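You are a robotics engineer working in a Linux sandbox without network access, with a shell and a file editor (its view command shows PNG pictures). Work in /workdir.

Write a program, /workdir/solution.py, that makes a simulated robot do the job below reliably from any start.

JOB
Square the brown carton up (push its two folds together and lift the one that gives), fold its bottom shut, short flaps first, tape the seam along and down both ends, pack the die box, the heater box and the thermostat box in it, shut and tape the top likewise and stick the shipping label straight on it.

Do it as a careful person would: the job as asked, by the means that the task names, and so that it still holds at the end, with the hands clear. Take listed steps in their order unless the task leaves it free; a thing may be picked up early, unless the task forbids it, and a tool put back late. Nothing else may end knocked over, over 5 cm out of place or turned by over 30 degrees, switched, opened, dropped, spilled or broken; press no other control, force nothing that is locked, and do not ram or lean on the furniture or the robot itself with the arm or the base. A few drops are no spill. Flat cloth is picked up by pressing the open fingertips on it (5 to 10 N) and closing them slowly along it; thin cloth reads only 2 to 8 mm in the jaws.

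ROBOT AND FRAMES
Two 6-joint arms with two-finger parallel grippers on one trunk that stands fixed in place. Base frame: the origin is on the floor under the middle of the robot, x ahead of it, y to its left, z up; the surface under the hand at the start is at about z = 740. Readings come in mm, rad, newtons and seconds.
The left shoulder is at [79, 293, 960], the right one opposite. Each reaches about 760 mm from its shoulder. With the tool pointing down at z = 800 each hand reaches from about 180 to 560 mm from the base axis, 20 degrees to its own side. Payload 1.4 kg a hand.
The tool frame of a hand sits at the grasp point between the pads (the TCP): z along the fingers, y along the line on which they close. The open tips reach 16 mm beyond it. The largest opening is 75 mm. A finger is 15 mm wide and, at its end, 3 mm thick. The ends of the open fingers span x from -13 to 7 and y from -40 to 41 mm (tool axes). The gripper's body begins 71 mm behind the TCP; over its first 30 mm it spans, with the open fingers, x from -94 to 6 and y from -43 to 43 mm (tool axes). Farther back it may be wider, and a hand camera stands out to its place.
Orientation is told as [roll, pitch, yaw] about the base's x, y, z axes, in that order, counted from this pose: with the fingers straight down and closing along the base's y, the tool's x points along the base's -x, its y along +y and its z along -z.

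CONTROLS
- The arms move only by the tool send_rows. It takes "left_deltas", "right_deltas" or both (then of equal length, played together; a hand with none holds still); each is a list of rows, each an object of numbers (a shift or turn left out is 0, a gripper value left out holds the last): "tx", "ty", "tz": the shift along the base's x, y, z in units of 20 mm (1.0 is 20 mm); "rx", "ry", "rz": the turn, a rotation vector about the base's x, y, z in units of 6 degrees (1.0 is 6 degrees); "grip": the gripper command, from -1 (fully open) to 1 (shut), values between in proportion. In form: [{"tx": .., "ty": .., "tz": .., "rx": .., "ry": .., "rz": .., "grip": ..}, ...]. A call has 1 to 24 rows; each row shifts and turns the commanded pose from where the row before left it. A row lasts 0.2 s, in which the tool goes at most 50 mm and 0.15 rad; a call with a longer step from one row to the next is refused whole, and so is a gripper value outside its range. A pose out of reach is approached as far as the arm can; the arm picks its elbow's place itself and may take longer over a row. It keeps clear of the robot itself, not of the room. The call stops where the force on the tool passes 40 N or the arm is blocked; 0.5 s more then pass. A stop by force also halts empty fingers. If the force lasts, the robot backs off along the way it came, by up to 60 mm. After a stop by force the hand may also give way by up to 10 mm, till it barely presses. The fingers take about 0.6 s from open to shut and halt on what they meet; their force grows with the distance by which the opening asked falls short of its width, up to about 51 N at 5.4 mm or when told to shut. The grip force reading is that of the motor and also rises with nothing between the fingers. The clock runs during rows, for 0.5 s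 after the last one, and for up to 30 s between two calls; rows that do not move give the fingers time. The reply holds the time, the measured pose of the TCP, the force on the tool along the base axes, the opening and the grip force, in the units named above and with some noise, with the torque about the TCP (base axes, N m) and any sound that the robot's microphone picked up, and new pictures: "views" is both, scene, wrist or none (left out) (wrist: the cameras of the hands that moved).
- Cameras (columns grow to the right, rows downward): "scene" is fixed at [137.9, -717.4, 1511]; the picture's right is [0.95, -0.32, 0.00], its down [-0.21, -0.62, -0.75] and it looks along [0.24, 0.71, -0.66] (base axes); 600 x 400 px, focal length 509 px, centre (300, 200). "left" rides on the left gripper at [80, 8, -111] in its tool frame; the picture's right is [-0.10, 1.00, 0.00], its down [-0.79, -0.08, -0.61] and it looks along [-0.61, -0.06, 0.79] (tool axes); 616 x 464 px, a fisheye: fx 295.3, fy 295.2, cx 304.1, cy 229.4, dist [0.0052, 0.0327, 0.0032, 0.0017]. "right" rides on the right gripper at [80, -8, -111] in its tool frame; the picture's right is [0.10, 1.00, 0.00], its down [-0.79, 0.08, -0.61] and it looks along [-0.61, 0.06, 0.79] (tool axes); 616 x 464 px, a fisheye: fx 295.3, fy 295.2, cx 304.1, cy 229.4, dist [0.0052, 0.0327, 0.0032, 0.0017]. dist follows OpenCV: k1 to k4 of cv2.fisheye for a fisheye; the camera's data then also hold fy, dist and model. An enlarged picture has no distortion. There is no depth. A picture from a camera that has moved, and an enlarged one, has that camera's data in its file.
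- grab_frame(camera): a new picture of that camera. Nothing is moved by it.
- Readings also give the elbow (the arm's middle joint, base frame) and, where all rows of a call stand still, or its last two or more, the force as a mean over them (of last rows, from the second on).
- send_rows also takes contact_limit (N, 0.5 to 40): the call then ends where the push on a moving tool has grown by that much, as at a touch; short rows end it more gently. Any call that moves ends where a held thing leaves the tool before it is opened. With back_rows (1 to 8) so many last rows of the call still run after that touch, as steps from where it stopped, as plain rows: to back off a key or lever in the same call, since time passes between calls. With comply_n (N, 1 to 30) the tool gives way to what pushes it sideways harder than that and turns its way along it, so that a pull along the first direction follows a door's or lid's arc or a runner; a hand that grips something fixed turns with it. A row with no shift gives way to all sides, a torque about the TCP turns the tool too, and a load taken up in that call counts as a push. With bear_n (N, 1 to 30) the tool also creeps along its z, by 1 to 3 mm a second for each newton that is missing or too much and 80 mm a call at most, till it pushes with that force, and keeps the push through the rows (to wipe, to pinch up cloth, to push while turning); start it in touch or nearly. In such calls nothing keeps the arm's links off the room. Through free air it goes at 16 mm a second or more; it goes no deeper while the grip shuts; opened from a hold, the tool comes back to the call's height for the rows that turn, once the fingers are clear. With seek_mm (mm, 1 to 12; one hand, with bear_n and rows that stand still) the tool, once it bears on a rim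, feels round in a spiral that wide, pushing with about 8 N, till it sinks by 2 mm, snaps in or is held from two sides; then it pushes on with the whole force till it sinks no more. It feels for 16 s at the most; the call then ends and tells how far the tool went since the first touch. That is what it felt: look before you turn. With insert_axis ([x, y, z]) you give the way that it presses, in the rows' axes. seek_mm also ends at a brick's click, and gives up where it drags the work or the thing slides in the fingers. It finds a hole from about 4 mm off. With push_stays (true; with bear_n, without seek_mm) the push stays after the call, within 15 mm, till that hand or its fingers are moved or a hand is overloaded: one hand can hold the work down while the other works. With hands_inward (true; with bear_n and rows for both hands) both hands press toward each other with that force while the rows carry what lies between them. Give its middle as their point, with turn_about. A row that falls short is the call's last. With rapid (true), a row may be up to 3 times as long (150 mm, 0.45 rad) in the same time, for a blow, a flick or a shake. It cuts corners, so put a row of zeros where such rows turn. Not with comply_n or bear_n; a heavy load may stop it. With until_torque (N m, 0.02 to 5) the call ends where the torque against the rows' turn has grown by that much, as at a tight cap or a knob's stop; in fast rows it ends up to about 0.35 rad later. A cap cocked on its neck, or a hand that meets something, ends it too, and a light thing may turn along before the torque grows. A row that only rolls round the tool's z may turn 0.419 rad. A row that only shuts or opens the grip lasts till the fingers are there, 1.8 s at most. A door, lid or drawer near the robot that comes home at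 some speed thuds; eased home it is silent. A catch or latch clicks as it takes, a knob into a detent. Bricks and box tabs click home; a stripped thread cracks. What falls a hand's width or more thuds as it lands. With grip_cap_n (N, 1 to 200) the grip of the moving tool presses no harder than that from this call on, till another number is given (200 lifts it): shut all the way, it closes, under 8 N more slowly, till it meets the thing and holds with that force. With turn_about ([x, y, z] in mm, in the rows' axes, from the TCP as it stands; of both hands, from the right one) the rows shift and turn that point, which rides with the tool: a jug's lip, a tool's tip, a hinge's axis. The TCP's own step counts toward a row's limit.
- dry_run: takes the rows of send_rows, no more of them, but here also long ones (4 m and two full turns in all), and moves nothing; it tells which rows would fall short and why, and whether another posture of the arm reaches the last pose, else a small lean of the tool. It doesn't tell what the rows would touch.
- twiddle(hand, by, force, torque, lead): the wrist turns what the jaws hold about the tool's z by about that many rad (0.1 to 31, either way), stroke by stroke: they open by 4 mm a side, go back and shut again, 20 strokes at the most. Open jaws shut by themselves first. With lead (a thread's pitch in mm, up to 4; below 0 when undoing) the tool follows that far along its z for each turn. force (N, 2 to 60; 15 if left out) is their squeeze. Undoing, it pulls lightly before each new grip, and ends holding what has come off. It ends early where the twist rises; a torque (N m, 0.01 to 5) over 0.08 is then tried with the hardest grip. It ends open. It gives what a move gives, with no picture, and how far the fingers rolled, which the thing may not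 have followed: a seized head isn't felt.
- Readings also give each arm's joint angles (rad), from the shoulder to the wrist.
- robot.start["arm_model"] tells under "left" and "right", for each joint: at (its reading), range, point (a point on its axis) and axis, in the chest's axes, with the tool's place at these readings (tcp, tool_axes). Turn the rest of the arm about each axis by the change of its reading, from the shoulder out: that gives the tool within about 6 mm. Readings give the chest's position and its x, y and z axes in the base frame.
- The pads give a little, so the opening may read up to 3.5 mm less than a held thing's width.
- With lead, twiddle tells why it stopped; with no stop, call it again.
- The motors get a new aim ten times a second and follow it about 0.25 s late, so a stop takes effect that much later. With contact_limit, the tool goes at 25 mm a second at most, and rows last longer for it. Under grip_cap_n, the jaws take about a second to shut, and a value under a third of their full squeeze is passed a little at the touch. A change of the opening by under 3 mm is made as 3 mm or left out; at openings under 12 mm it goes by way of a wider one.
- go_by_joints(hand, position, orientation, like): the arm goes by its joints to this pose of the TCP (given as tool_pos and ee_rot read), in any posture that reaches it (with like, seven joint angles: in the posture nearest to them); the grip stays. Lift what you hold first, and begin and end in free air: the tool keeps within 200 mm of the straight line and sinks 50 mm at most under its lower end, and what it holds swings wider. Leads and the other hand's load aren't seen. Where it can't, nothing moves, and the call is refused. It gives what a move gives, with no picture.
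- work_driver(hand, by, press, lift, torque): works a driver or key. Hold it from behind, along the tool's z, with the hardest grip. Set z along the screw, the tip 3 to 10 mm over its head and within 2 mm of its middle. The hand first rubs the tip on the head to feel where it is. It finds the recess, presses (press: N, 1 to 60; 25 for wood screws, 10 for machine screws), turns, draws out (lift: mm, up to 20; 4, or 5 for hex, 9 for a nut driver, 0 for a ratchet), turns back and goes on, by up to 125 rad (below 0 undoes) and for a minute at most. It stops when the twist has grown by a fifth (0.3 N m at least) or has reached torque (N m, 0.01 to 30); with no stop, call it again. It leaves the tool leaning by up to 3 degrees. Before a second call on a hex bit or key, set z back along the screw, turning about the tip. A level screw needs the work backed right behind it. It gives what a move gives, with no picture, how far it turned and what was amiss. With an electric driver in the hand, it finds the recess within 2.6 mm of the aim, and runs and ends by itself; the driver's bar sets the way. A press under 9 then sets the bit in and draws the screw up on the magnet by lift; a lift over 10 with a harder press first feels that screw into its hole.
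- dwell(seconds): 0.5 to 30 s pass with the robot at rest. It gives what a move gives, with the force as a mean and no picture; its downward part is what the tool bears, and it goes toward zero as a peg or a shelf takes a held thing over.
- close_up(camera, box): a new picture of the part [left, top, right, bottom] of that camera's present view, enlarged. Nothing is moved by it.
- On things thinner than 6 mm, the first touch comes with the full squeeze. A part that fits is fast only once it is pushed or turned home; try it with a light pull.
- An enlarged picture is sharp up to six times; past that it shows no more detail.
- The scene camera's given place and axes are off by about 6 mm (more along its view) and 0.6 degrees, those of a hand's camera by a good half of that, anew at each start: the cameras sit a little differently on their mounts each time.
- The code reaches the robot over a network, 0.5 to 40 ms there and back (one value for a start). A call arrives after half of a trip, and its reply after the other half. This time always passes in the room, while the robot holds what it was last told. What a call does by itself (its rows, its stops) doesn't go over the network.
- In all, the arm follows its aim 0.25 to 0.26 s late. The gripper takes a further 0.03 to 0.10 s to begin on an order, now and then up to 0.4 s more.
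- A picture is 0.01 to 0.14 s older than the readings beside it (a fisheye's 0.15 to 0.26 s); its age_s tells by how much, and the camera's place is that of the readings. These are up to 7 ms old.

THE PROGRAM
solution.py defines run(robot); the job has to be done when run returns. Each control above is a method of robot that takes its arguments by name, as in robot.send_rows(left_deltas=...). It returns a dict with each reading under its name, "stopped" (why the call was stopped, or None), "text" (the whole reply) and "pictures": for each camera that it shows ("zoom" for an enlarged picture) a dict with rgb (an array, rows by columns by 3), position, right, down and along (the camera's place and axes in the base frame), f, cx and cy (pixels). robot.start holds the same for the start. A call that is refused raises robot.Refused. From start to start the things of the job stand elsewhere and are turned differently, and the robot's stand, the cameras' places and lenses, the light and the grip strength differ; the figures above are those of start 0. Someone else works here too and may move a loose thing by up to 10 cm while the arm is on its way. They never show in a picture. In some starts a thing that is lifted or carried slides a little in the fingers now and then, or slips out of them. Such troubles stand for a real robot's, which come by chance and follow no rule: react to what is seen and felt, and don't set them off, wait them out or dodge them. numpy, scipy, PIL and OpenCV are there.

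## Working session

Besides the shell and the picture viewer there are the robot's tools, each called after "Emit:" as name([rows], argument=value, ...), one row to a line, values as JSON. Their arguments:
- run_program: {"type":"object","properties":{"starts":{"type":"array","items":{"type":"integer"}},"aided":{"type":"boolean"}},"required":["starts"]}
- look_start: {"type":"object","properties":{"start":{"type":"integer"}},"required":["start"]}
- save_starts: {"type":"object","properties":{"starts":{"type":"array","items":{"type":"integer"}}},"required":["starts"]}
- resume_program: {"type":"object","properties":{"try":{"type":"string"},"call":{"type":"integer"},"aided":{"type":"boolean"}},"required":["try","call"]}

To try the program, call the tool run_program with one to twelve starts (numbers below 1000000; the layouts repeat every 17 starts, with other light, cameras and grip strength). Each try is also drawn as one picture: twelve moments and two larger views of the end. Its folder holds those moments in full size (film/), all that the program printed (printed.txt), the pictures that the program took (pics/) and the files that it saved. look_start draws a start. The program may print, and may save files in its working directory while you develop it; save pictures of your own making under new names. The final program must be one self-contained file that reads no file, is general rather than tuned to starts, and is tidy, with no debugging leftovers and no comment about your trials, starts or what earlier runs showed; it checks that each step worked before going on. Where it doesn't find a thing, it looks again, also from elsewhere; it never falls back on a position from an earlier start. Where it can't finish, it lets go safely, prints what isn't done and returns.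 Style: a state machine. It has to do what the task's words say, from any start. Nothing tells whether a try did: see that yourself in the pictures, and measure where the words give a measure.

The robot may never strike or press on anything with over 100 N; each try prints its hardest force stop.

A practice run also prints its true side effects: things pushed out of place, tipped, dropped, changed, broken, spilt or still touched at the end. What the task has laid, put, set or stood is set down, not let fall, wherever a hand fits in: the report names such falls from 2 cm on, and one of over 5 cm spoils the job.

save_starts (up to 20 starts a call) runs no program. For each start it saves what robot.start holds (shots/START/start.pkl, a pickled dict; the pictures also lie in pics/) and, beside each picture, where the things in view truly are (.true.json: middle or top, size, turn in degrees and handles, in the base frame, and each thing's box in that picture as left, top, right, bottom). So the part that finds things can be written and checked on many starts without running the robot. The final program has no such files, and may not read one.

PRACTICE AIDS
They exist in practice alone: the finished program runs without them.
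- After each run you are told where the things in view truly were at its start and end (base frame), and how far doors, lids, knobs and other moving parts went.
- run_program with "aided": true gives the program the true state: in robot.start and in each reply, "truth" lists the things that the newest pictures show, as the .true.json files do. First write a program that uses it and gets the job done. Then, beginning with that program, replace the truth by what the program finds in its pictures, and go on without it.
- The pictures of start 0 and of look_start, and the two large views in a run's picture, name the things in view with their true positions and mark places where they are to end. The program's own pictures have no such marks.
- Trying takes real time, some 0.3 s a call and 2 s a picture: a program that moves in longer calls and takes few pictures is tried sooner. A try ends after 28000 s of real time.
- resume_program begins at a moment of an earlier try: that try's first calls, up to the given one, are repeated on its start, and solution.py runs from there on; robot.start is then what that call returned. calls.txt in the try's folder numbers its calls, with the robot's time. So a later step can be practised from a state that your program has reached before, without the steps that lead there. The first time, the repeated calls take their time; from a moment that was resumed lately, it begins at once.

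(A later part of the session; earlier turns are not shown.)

```bash
cd /workdir; ls src tools; wc -l src/*.py
```

```text
src:
a_geo.py
b_arm.py
c_things.py
d_space.py
dev.py
e_see.py
f_sight.py
g_skill.py
h_job.py
survey.py
z_run.py

tools:
aik.py
crop.py
dry.py
env.py
ev.py
fake.py
flapstat.py
foldstat.py
gundry.py
gunsearch.py
gunsee.py
l.sh
labstat.py
lay.py
lg.sh
mont.py
plan.py
press.py
prop.py
raw.py
replay.py
replay2.py
sub.py
sv.py
t12.py
t_in.py
t_label.py
t_label2.py
t_wind.py
tr.sh
v.py
x_flip.py
   117 src/a_geo.py
   303 src/b_arm.py
   212 src/c_things.py
   145 src/d_space.py
   114 src/dev.py
   267 src/e_see.py
   233 src/f_sight.py
   346 src/g_skill.py
   770 src/h_job.py
    12 src/survey.py
     4 src/z_run.py
  2523 total
```

```bash
cd /workdir; grep -n "" runs/119_start59/log.txt | grep -v "^.*: *$" | grep -n -i -E "==|trouble|fail|isn't|no longer|drag|state" | tail -60 | cut -c1-220
```

```text
61:61:=== square_up call 50 t83
117:117:=== square_up call 101 t178
121:121:=== stand_up call 103 t181
137:137:=== fold_short_flap call 115 t200
166:166:=== fold_short_flap call 139 t232
181:181:=== crease_short_flaps call 151 t249
193:193:=== fold_long_flap call 161 t288
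227:227:=== fold_long_flap call 190 t332
246:246:=== tape_end call 206 t357
313:313:=== check_tape call 261 t440
318:318:=== tape_end call 263 t442
412:412:=== check_tape call 339 t560
417:417:=== tip_over call 341 t562
447:447:=== stand_up call 365 t598
465:465:=== find_box call 379 t617
477:477:=== pack call 385 t620
520:520:=== find_box call 423 t690
526:526:=== pack call 426 t694
556:556:=== find_box call 453 t739
561:561:=== ready_box call 455 t739
562:562:[457] t748 drag:1767<move_box:1917<ready_box:2226 | l [633 20 811] e[ -9.8 2.3 -17.5] r2 F[-6 2 1] g0
566:566:[461] t750 drag:1769<move_box:1917<ready_box:2226 | l [646 17 797] e[ 3.6 -1 3.9] r1 F[ 0 -0 1] g0
568:568:[463] t751 drag:1769<move_box:1917<ready_box:2226 | l [643 18 794] e[ 0.6 -0.2 0.7] r0 F[1 0 0] g0
570:570:[464] t751 drag:1769<move_box:1917<ready_box:2226 | l [643 18 794] e[ 0.6 -0.2 0.7] r0 F[1 0 0] g0
572:572:[466] t753 drag:1770<move_box:1917<ready_box:2226 | l [644 18 782] e[ 1.3 -0 3.7] r0 F[-4 1 2] g0
574:574:[468] t754 press:1326<drag:1771<move_box:1917<ready_box | l [645 18 779] e[2 0.3 0.7] r1 F[-1 -1 7] g0
576:576:[470] t755 press:1329<drag:1771<move_box:1917<ready_box | l [645 18 779] e[2 0.4 0.2] r1 F[-2 -1 9] g0
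578:578:[472] t757 drag:1772<move_box:1917<ready_box:2226 | l [553 16 755] e[-14.7 -1.6 -23.7] r4 F[ 5 -3 -0] g0
580:580:[474] t759 drag:1774<move_box:1917<ready_box:2226 | l [571 11 828] e[ 2.8 -7.1 -0.6] r1 F[-0 -1 -2] g0
582:582:=== find_box call 475 t759
593:593:=== ready_box call 482 t766
594:594:[483] t770 drag:1767<move_box:1917<ready_box:2226 | l [612 -0 833] e[ 1.9 -0.2 4.6] r1 F[-5 2 -0] g0
598:598:[486] t771 drag:1769<move_box:1917<ready_box:2226 | l [609 0 792] e[-1.2 0.6 -1.2] r0 F[1 1 1] g0
600:600:[488] t772 drag:1770<move_box:1917<ready_box:2226 | l [616 -3 790] e[ 5.1 -2.8 11.6] r2 F[-2 1 4] g0
602:602:[490] t773 press:1326<drag:1771<move_box:1917<ready_box | l [615 -3 787] e[ 4.2 -2.7 8.8] r1 F[-4 1 9] g0
604:604:[492] t775 press:1329<drag:1771<move_box:1917<ready_box | l [613 -2 790] e[ 2.6 -1.4 3.4] r1 F[1 0 2] g0
606:606:[494] t776 press:1326<drag:1771<move_box:1917<ready_box | l [613 -2 790] e[ 2.6 -1.4 3.5] r1 F[ 1 -2 2] g0
608:608:[496] t777 press:1329<drag:1771<move_box:1917<ready_box | l [613 -2 791] e[ 2.4 -1.5 0.2] r1 F[ 2 -2 2] g0
610:610:[498] t778 press:1326<drag:1771<move_box:1917<ready_box | l [613 -2 790] e[ 2.1 -1.4 0.2] r1 F[ 2 -0 2] g0
612:612:[500] t779 press:1329<drag:1771<move_box:1917<ready_box | l [613 -1 790] e[ 2 -1 -0.1] r0 F[ 0 -1 1] g0
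614:614:[502] t782 drag:1772<move_box:1917<ready_box:2226 | l [538 74 790] e[ 2.4 -1.1 -0.4] r0 F[ 4 -2 4] g0
616:616:[504] t784 drag:1774<move_box:1917<ready_box:2226 | l [540 74 839] e[ 4.1 -0.8 -1.4] r0 F[-1 0 -2] g0
618:618:=== find_box call 505 t784
630:630:=== ready_box call 513 t790
641:641:TROUBLE the thermostat box isn't in the fingers ['ready_box:2226', 'move_box:1938', 'take:1552', 'grasp:1542']
642:642:=== find_box call 522 t807
654:654:=== ready_box call 530 t815
664:664:TROUBLE the thermostat box isn't in the fingers ['ready_box:2226', 'move_box:1938', 'take:1552', 'grasp:1542']
665:665:=== find_box call 538 t832
677:677:=== ready_box call 546 t840
687:687:TROUBLE the thermostat box isn't in the fingers ['ready_box:2226', 'move_box:1938', 'take:1552', 'grasp:1542']
688:688:=== find_box call 554 t857
700:700:=== ready_box call 562 t866
704:704:TROUBLE the thermostat box is no longer where it was ['ready_box:2226', 'move_box:1938', 'take:1552', 'grasp:1532', 'recheck:2467', 'recheck:1270', 'expect:35']
705:705:=== find_box call 564 t872
717:717:=== ready_box call 572 t879
725:725:TROUBLE the thermostat box isn't in the fingers ['ready_box:2226', 'move_box:1938', 'take:1552', 'grasp:1542']
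726:726:=== return_gun call 578 t893
751:751:=== return_gun call 600 t922
754:754:=== withdraw call 601 t922
```

```bash
cd /workdir; sed -n 556,725p runs/119_start59/log.txt | cut -c1-200
```

```text
=== find_box call 453 t739
[454] pic#98 scene C[346,-15,793]y48t90 fb=90 kb=90 lw=88 rb=90
   LOCATE carton x=[ 399.  -61. -132.   91.    0.   -0.    0.   -0.] err=[-2.5  0.1 -0.2]
[455] pic#99 scene C[346,-15,793]y48t90 fb=90 kb=90 lw=88 rb=90
   LOCATE thermostat box x=[643.  18. -64.] err=[-2.3 -0.  -0.4]
=== ready_box call 455 t739
[457] t748 drag:1767<move_box:1917<ready_box:2226 | l [633 20 811] e[ -9.8 2.3 -17.5] r2 F[-6 2 1] g0
[458] pic#100 scene C[346,-15,793]y48t90 fb=90 kb=90 rb=90
[459] pic#101 left C[346,-15,793]y48t90 fb=90 kb=90 rb=90
   RECHECK thermostat box x=[643.  15. -64.] err=[-2.3 -2.9 -0.3] m1.00 s0.96 n50
[461] t750 drag:1769<move_box:1917<ready_box:2226 | l [646 17 797] e[ 3.6 -1 3.9] r1 F[ 0 -0 1] g0
[462] pic#102 scene C[346,-15,793]y48t90 fb=90 kb=90 rb=90
[463] t751 drag:1769<move_box:1917<ready_box:2226 | l [643 18 794] e[ 0.6 -0.2 0.7] r0 F[1 0 0] g0
[464] pic#103 scene C[346,-15,793]y48t90 fb=90 kb=90 rb=90
[464] t751 drag:1769<move_box:1917<ready_box:2226 | l [643 18 794] e[ 0.6 -0.2 0.7] r0 F[1 0 0] g0
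[465] pic#104 scene C[346,-15,793]y48t90 fb=90 kb=90 rb=90
[466] t753 drag:1770<move_box:1917<ready_box:2226 | l [644 18 782] e[ 1.3 -0 3.7] r0 F[-4 1 2] g0
[467] pic#105 scene C[346,-15,793]y48t90 fb=90 kb=90 rb=90
[468] t754 press:1326<drag:1771<move_box:1917<ready_box | l [645 18 779] e[2 0.3 0.7] r1 F[-1 -1 7] g0
[469] pic#106 scene C[346,-15,793]y48t90 fb=90 kb=90 rb=90
[470] t755 press:1329<drag:1771<move_box:1917<ready_box | l [645 18 779] e[2 0.4 0.2] r1 F[-2 -1 9] g0
[471] pic#107 scene C[346,-15,793]y48t90 fb=90 kb=90 rb=90
[472] t757 drag:1772<move_box:1917<ready_box:2226 | l [553 16 755] e[-14.7 -1.6 -23.7] r4 F[ 5 -3 -0] g0
[473] pic#108 scene C[346,-15,793]y48t90 fb=90 kb=90 lb=90 rb=90
[474] t759 drag:1774<move_box:1917<ready_box:2226 | l [571 11 828] e[ 2.8 -7.1 -0.6] r1 F[-0 -1 -2] g0
[475] pic#109 scene C[346,-15,793]y48t90 fb=90 kb=90 lb=90 rb=90
=== find_box call 475 t759
[476] pic#110 scene C[346,-15,793]y48t90 fb=90 kb=90 lb=90 rb=90
   LOCATE carton x=[ 399.  -61. -132.   92.    0.   -0.    0.   -0.] err=[-2.4 -0.4 -0.2]
[477] t762 make_way:775<seek:1235<find_box:2213 | l [ 633 273 1065] e[-0.3 0.6 8.2] r1 F[ 0 -0 -2] g0
[478] pic#111 scene C[346,-15,793]y48t90
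   LOCATE label feeder x=[585. 186. -91.] err=[-0.8  1.4 -0.9]
[479] pic#112 scene C[346,-15,793]y48t90
[480] pic#113 scene C[346,-15,793]y48t90
[481] t766 peek:1203<seek:1235<find_box:2214 | l [488 60 880] e[-2.8 1.3 -5.6] r1 F[0 0 2] g0
[482] pic#114 left C[346,-15,793]y48t90 fb=90 kb=90 rb=90
   LOCATE thermostat box x=[611.  -0. -68.] err=[-3.5 -4.2  9.9]
=== ready_box call 482 t766
[483] t770 drag:1767<move_box:1917<ready_box:2226 | l [612 -0 833] e[ 1.9 -0.2 4.6] r1 F[-5 2 -0] g0
[484] pic#115 scene C[346,-15,793]y48t90 fb=90 kb=90 rb=90
[485] pic#116 left C[346,-15,793]y48t90 fb=90 kb=90 rb=90
   RECHECK thermostat box x=[616.  -5. -74.] err=[ 1.9 -8.7  4.1] m0.79 s1.00 n44
[486] t771 drag:1769<move_box:1917<ready_box:2226 | l [609 0 792] e[-1.2 0.6 -1.2] r0 F[1 1 1] g0
[487] pic#117 scene C[346,-15,793]y48t90 fb=90 kb=90 rb=90
[488] t772 drag:1770<move_box:1917<ready_box:2226 | l [616 -3 790] e[ 5.1 -2.8 11.6] r2 F[-2 1 4] g0
[489] pic#118 scene C[346,-15,793]y48t90 fb=90 kb=90 rb=90
[490] t773 press:1326<drag:1771<move_box:1917<ready_box | l [615 -3 787] e[ 4.2 -2.7 8.8] r1 F[-4 1 9] g0
[491] pic#119 scene C[346,-15,793]y48t90 fb=90 kb=90 rb=90
[492] t775 press:1329<drag:1771<move_box:1917<ready_box | l [613 -2 790] e[ 2.6 -1.4 3.4] r1 F[1 0 2] g0
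[493] pic#120 scene C[346,-15,793]y48t90 fb=90 kb=90 rb=90
[494] t776 press:1326<drag:1771<move_box:1917<ready_box | l [613 -2 790] e[ 2.6 -1.4 3.5] r1 F[ 1 -2 2] g0
[495] pic#121 scene C[346,-15,793]y48t90 fb=90 kb=90 rb=90
[496] t777 press:1329<drag:1771<move_box:1917<ready_box | l [613 -2 791] e[ 2.4 -1.5 0.2] r1 F[ 2 -2 2] g0
[497] pic#122 scene C[346,-15,793]y48t90 fb=90 kb=90 rb=90
[498] t778 press:1326<drag:1771<move_box:1917<ready_box | l [613 -2 790] e[ 2.1 -1.4 0.2] r1 F[ 2 -0 2] g0
[499] pic#123 scene C[346,-15,793]y48t90 fb=90 kb=90 rb=90
[500] t779 press:1329<drag:1771<move_box:1917<ready_box | l [613 -1 790] e[ 2 -1 -0.1] r0 F[ 0 -1 1] g0
[501] pic#124 scene C[346,-15,793]y48t90 fb=90 kb=90 rb=90
[502] t782 drag:1772<move_box:1917<ready_box:2226 | l [538 74 790] e[ 2.4 -1.1 -0.4] r0 F[ 4 -2 4] g0
[503] pic#125 scene C[346,-15,793]y48t90 fb=90 kb=90 lb=90 rb=90
[504] t784 drag:1774<move_box:1917<ready_box:2226 | l [540 74 839] e[ 4.1 -0.8 -1.4] r0 F[-1 0 -2] g0
[505] pic#126 scene C[346,-15,793]y48t90 fb=90 kb=90 lb=90 rb=90
=== find_box call 505 t784
[506] pic#127 scene C[346,-15,793]y48t90 fb=90 kb=90 lb=90 rb=90
   LOCATE carton x=[ 399.  -61. -132.   92.    0.   -0.    0.   -0.] err=[-2.4 -0.2 -0.2]
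[507] t787 make_way:775<seek:1235<find_box:2213 | l [ 598 123 1052] e[-0 -0.5 3.7] r1 F[ 1 0 -3] g0
[508] pic#128 scene C[346,-15,793]y48t90 kb=90 rb=90
   LOCATE label feeder x=[585. 187. -91.] err=[-0.8  1.6 -0.9]
[509] pic#129 scene C[346,-15,793]y48t90 kb=90 rb=90
[510] pic#130 scene C[346,-15,793]y48t90 kb=90 rb=90
[511] t790 peek:1203<seek:1235<find_box:2214 | l [492 95 901] e[-1.2 2.3 -2.4] r1 F[-4 2 -2] g0
[512] pic#131 left C[346,-15,793]y48t90 fb=90 kb=90 rb=90
[513] pic#132 left C[346,-15,793]y48t90 fb=90 kb=90 rb=90
   LOCATE thermostat box x=[538.  73. -84.] err=[-0.6 -4.3 -6.2]
=== ready_box call 513 t790
[514] t795 grasp:1531<take:1552<move_box:1938<ready_box | l [535 89 827] e[-1.8 -0.1 1.8] r0 F[-6 2 0] g0
[515] t796 grasp:1531<take:1552<move_box:1938<ready_box | l [538 87 826] e[ 1.1 -1.8 1.1] r1 F[-2 -1 -0] g70
[516] pic#133 left C[346,-15,793]y48t90 fb=90 kb=90 rb=90
   RECHECK thermostat box x=[538.  73. -84.] err=[-0.6 -4.3 -6.2] m0.69 s0.68 n22
[518] t798 grasp:1533<take:1552<move_box:1938<ready_box | l [541 80 804] e[ 3.1 -1.8 1.7] r1 F[-3 2 0] g70
[519] t799 grasp:1533<take:1552<move_box:1938<ready_box | l [538 83 801] e[ 0 0.8 -1.2] r0 F[ 1 -2 1] g70
[519] t799 grasp:1533<take:1552<move_box:1938<ready_box | l [538 83 801] e[ 0 0.8 -1.2] r0 F[ 1 -2 1] g70
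[520] t800 grasp:1534<take:1552<move_box:1938<ready_box | l [542 73 775] e[3.1 0.3 0.8] r0 F[-2 1 1] g70
[521] t805 grasp:1539<take:1552<move_box:1938<ready_box | l [545 66 760] e[ 6.2 -1.5 0.9] r1 F[-2 2 3] g38
[522] t807 grasp:1541<take:1552<move_box:1938<ready_box | l [545 66 760] e[ 6.1 -1.7 0.8] r1 F[-3 2 0] g69
TROUBLE the thermostat box isn't in the fingers ['ready_box:2226', 'move_box:1938', 'take:1552', 'grasp:1542']
=== find_box call 522 t807
[523] t809 back_off:1620<recover:1721 | l [542 96 853] e[ 0.1 -0.6 -1.4] r0 F[ 1 -2 -1] g69 | r [ 307 -472 1198] e[ 4.7 -2.4 -6.6] r2 F[-0 1 -3] g0
[524] pic#134 scene C[346,-15,793]y48t90 fb=90 kb=90 lb=90 rb=90
   LOCATE carton x=[ 399.  -61. -132.   92.    0.   -0.    0.   -0.] err=[-2.5 -0.2 -0.3]
[525] t812 make_way:775<seek:1235<find_box:2213 | l [ 589 145 1153] e[-2.3 0.9 11.9] r1 F[ 4 -1 3] g69
[526] pic#135 scene C[346,-15,793]y48t90
   LOCATE label feeder x=[585. 187. -91.] err=[-0.8  1.6 -0.9]
[527] pic#136 scene C[346,-15,793]y48t90
[528] pic#137 scene C[346,-15,793]y48t90
[529] t815 peek:1203<seek:1235<find_box:2214 | l [488 97 896] e[-3.3 2.1 -8 ] r1 F[0 0 1] g69
[530] pic#138 left C[346,-15,793]y48t90 fb=90 kb=90 rb=90
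   LOCATE thermostat box x=[540.  75. -86.] err=[-6.7 -2.  -3.9]
=== ready_box call 530 t815
[531] t821 grasp:1531<take:1552<move_box:1938<ready_box | l [540 91 827] e[ 1.4 -0.8 1.6] r1 F[-1 0 1] g69
[532] pic#139 left C[346,-15,793]y48t90 fb=90 kb=90 rb=90
   RECHECK thermostat box x=[540.  75. -86.] err=[-6.7 -2.  -3.9] m0.61 s0.81 n23
[534] t823 grasp:1533<take:1552<move_box:1938<ready_box | l [542 84 803] e[ 2.4 -0.5 0 ] r1 F[ 5 -3 -1] g69
[535] t824 grasp:1533<take:1552<move_box:1938<ready_box | l [540 84 802] e[ 0.5 -0.5 -0.6] r0 F[ 4 -1 -1] g69
[535] t824 grasp:1533<take:1552<move_box:1938<ready_box | l [540 84 802] e[ 0.5 -0.5 -0.6] r0 F[ 4 -1 -1] g69
[536] t825 grasp:1534<take:1552<move_box:1938<ready_box | l [539 76 774] e[-1.2 1.1 -0.3] r0 F[-4 3 -0] g69
[537] t830 grasp:1539<take:1552<move_box:1938<ready_box | l [544 69 759] e[ 3 -1.1 0.1] r1 F[-5 3 1] g37
[538] t832 grasp:1541<take:1552<move_box:1938<ready_box | l [544 69 759] e[ 3.1 -1.4 0.1] r1 F[-4 1 1] g70
TROUBLE the thermostat box isn't in the fingers ['ready_box:2226', 'move_box:1938', 'take:1552', 'grasp:1542']
=== find_box call 538 t832
[539] t834 back_off:1620<recover:1721 | l [539 101 852] e[-2 1.1 -1.5] r0 F[-0 -0 -2] g70 | r [ 291 -542 1273] e[ 0.7 -0.9 1.5] r0 F[-0 2 -3] g0
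[540] pic#140 scene C[346,-15,793]y48t90 fb=90 kb=90 lb=90 rb=90
   LOCATE carton x=[ 398.  -61. -132.   92.    0.   -0.    0.   -0.] err=[-2.5 -0.4 -0.2]
[541] t837 make_way:775<seek:1235<find_box:2213 | l [ 591 145 1153] e[-0.3 0.3 11.9] r1 F[ 3 -2 2] g70
[542] pic#141 scene C[346,-15,793]y48t90
   LOCATE label feeder x=[585. 187. -91.] err=[-0.8  1.6 -0.9]
[543] pic#142 scene C[346,-15,793]y48t90
[544] pic#143 scene C[346,-15,793]y48t90
[545] t840 peek:1203<seek:1235<find_box:2214 | l [490 99 896] e[-2.5 1.3 -8 ] r1 F[-0 1 1] g70
[546] pic#144 left C[346,-15,793]y48t90 fb=90 kb=90 rb=90
   LOCATE thermostat box x=[539.  83. -87.] err=[-6.  -1.7 -3. ]
=== ready_box call 546 t840
[547] t846 grasp:1531<take:1552<move_box:1938<ready_box | l [544 97 827] e[ 5.8 -3.4 1.7] r1 F[-5 2 0] g70
[548] pic#145 left C[346,-15,793]y48t90 fb=90 kb=90 rb=90
   RECHECK thermostat box x=[539.  83. -87.] err=[-6.  -1.7 -3. ] m0.65 s0.82 n24
[550] t848 grasp:1533<take:1552<move_box:1938<ready_box | l [542 91 805] e[ 3.5 -1.1 2.2] r1 F[-5 2 -0] g70
[551] t849 grasp:1533<take:1552<move_box:1938<ready_box | l [539 93 804] e[0 0.4 1.5] r0 F[-1 1 1] g70
[551] t849 grasp:1533<take:1552<move_box:1938<ready_box | l [539 93 804] e[0 0.4 1.5] r0 F[-1 1 1] g70
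[552] t851 grasp:1534<take:1552<move_box:1938<ready_box | l [539 84 774] e[0.4 0.4 0.2] r0 F[-1 1 1] g70
[553] t855 grasp:1539<take:1552<move_box:1938<ready_box | l [541 77 759] e[ 1.9 -0.9 0.1] r0 F[-1 2 4] g37
[554] t857 grasp:1541<take:1552<move_box:1938<ready_box | l [541 77 759] e[ 1.7 -1 -0.1] r0 F[0 2 1] g70
TROUBLE the thermostat box isn't in the fingers ['ready_box:2226', 'move_box:1938', 'take:1552', 'grasp:1542']
=== find_box call 554 t857
[555] t859 back_off:1620<recover:1721 | l [539 107 853] e[-0.7 -1.2 -0.4] r0 F[ 1 -0 -1] g70 | r [ 284 -535 1275] e[-0.2 0.4 -3.3] r0 F[ 1 0 -2] g0
[556] pic#146 scene C[346,-15,793]y48t90 fb=90 kb=90 lb=90 rb=90
   LOCATE carton x=[ 398.  -61. -132.   92.    0.   -0.    0.   -0.] err=[-2.6 -0.4 -0.2]
[557] t862 make_way:775<seek:1235<find_box:2213 | l [ 589 144 1152] e[-2.4 0 11.3] r1 F[ 3 -1 3] g70
[558] pic#147 scene C[346,-15,793]y48t90
   LOCATE label feeder x=[585. 187. -91.] err=[-0.8  1.6 -0.9]
[559] pic#148 scene C[346,-15,793]y48t90
[560] pic#149 scene C[346,-15,793]y48t90
[561] t866 peek:1203<seek:1235<find_box:2214 | l [491 107 897] e[-0.2 2 -7.2] r1 F[-0 1 1] g70
[562] pic#150 left C[346,-15,793]y48t90 fb=90 kb=90 rb=90
   LOCATE thermostat box x=[541.  83. -88.] err=[-2.3 -1.8 -1.7]
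=== ready_box call 562 t866
[563] t872 grasp:1531<take:1552<move_box:1938<ready_box | l [537 100 824] e[-3.2 0.1 -1.8] r1 F[-5 1 0] g70
[564] pic#151 left C[346,-15,793]y48t90 fb=90 kb=90 rb=90
   RECHECK thermostat box x=[541.  83. -88.] err=[-2.3 -1.8 -1.7] m0.55 s0.93 n22
TROUBLE the thermostat box is no longer where it was ['ready_box:2226', 'move_box:1938', 'take:1552', 'grasp:1532', 'recheck:2467', 'recheck:1270', 'expect:35']
=== find_box call 564 t872
[565] t874 back_off:1620<recover:1721 | l [538 121 892] e[ 1.9 -0.5 1.9] r1 F[ 0 -0 -1] g70 | r [ 272 -522 1291] e[-3.9 7.1 8.9] r2 F[ 0 0 -2] g0
[566] pic#152 scene C[346,-15,793]y48t90 fb=90 kb=90 rb=90
   LOCATE carton x=[ 399.  -61. -132.   92.    0.   -0.    0.   -0.] err=[-2.5 -0.3 -0.3]
[567] t876 make_way:775<seek:1235<find_box:2213 | l [ 487 185 1075] e[-0.7 3.1 11.4] r2 F[ 2 -0 1] g70
[568] pic#153 scene C[346,-15,793]y48t90 fb=90 kb=90 rb=90
   LOCATE label feeder x=[585. 187. -91.] err=[-0.8  1.6 -0.9]
[569] pic#154 scene C[346,-15,793]y48t90 fb=90 kb=90 rb=90
[570] pic#155 scene C[346,-15,793]y48t90 fb=90 kb=90 rb=90
[571] t879 peek:1203<seek:1235<find_box:2214 | l [491 104 897] e[-1.7 -0.8 -7 ] r1 F[0 0 1] g70
[572] pic#156 left C[346,-15,793]y48t90 fb=90 kb=90 rb=90
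   LOCATE thermostat box x=[548.  79. -88.] err=[ 4.8 -5.8 -2.3]
=== ready_box call 572 t879
[573] t884 grasp:1531<take:1552<move_box:1938<ready_box | l [545 96 825] e[-2.7 0.6 -0.7] r1 F[-6 2 -0] g70
[574] pic#157 left C[346,-15,793]y48t90 fb=90 kb=90 rb=90
   RECHECK thermostat box x=[542.  73. -93.] err=[ -0.6 -11.6  -7.4] m0.69 s0.87 n27
[575] t886 grasp:1533<take:1552<move_box:1938<ready_box | l [542 81 803] e[-1.1 -1.5 0.2] r1 F[-2 2 1] g70
[576] t887 grasp:1534<take:1552<move_box:1938<ready_box | l [542 76 770] e[-0.8 2.2 -3.8] r1 F[-2 2 1] g70
[577] t891 grasp:1539<take:1552<move_box:1938<ready_box | l [544 70 753] e[ 1.4 1.3 -5.7] r0 F[-2 2 3] g38
[578] t893 grasp:1541<take:1552<move_box:1938<ready_box | l [543 70 753] e[ 1.3 1.2 -5.8] r0 F[-2 1 1] g70
TROUBLE the thermostat box isn't in the fingers ['ready_box:2226', 'move_box:1938', 'take:1552', 'grasp:1542']
```

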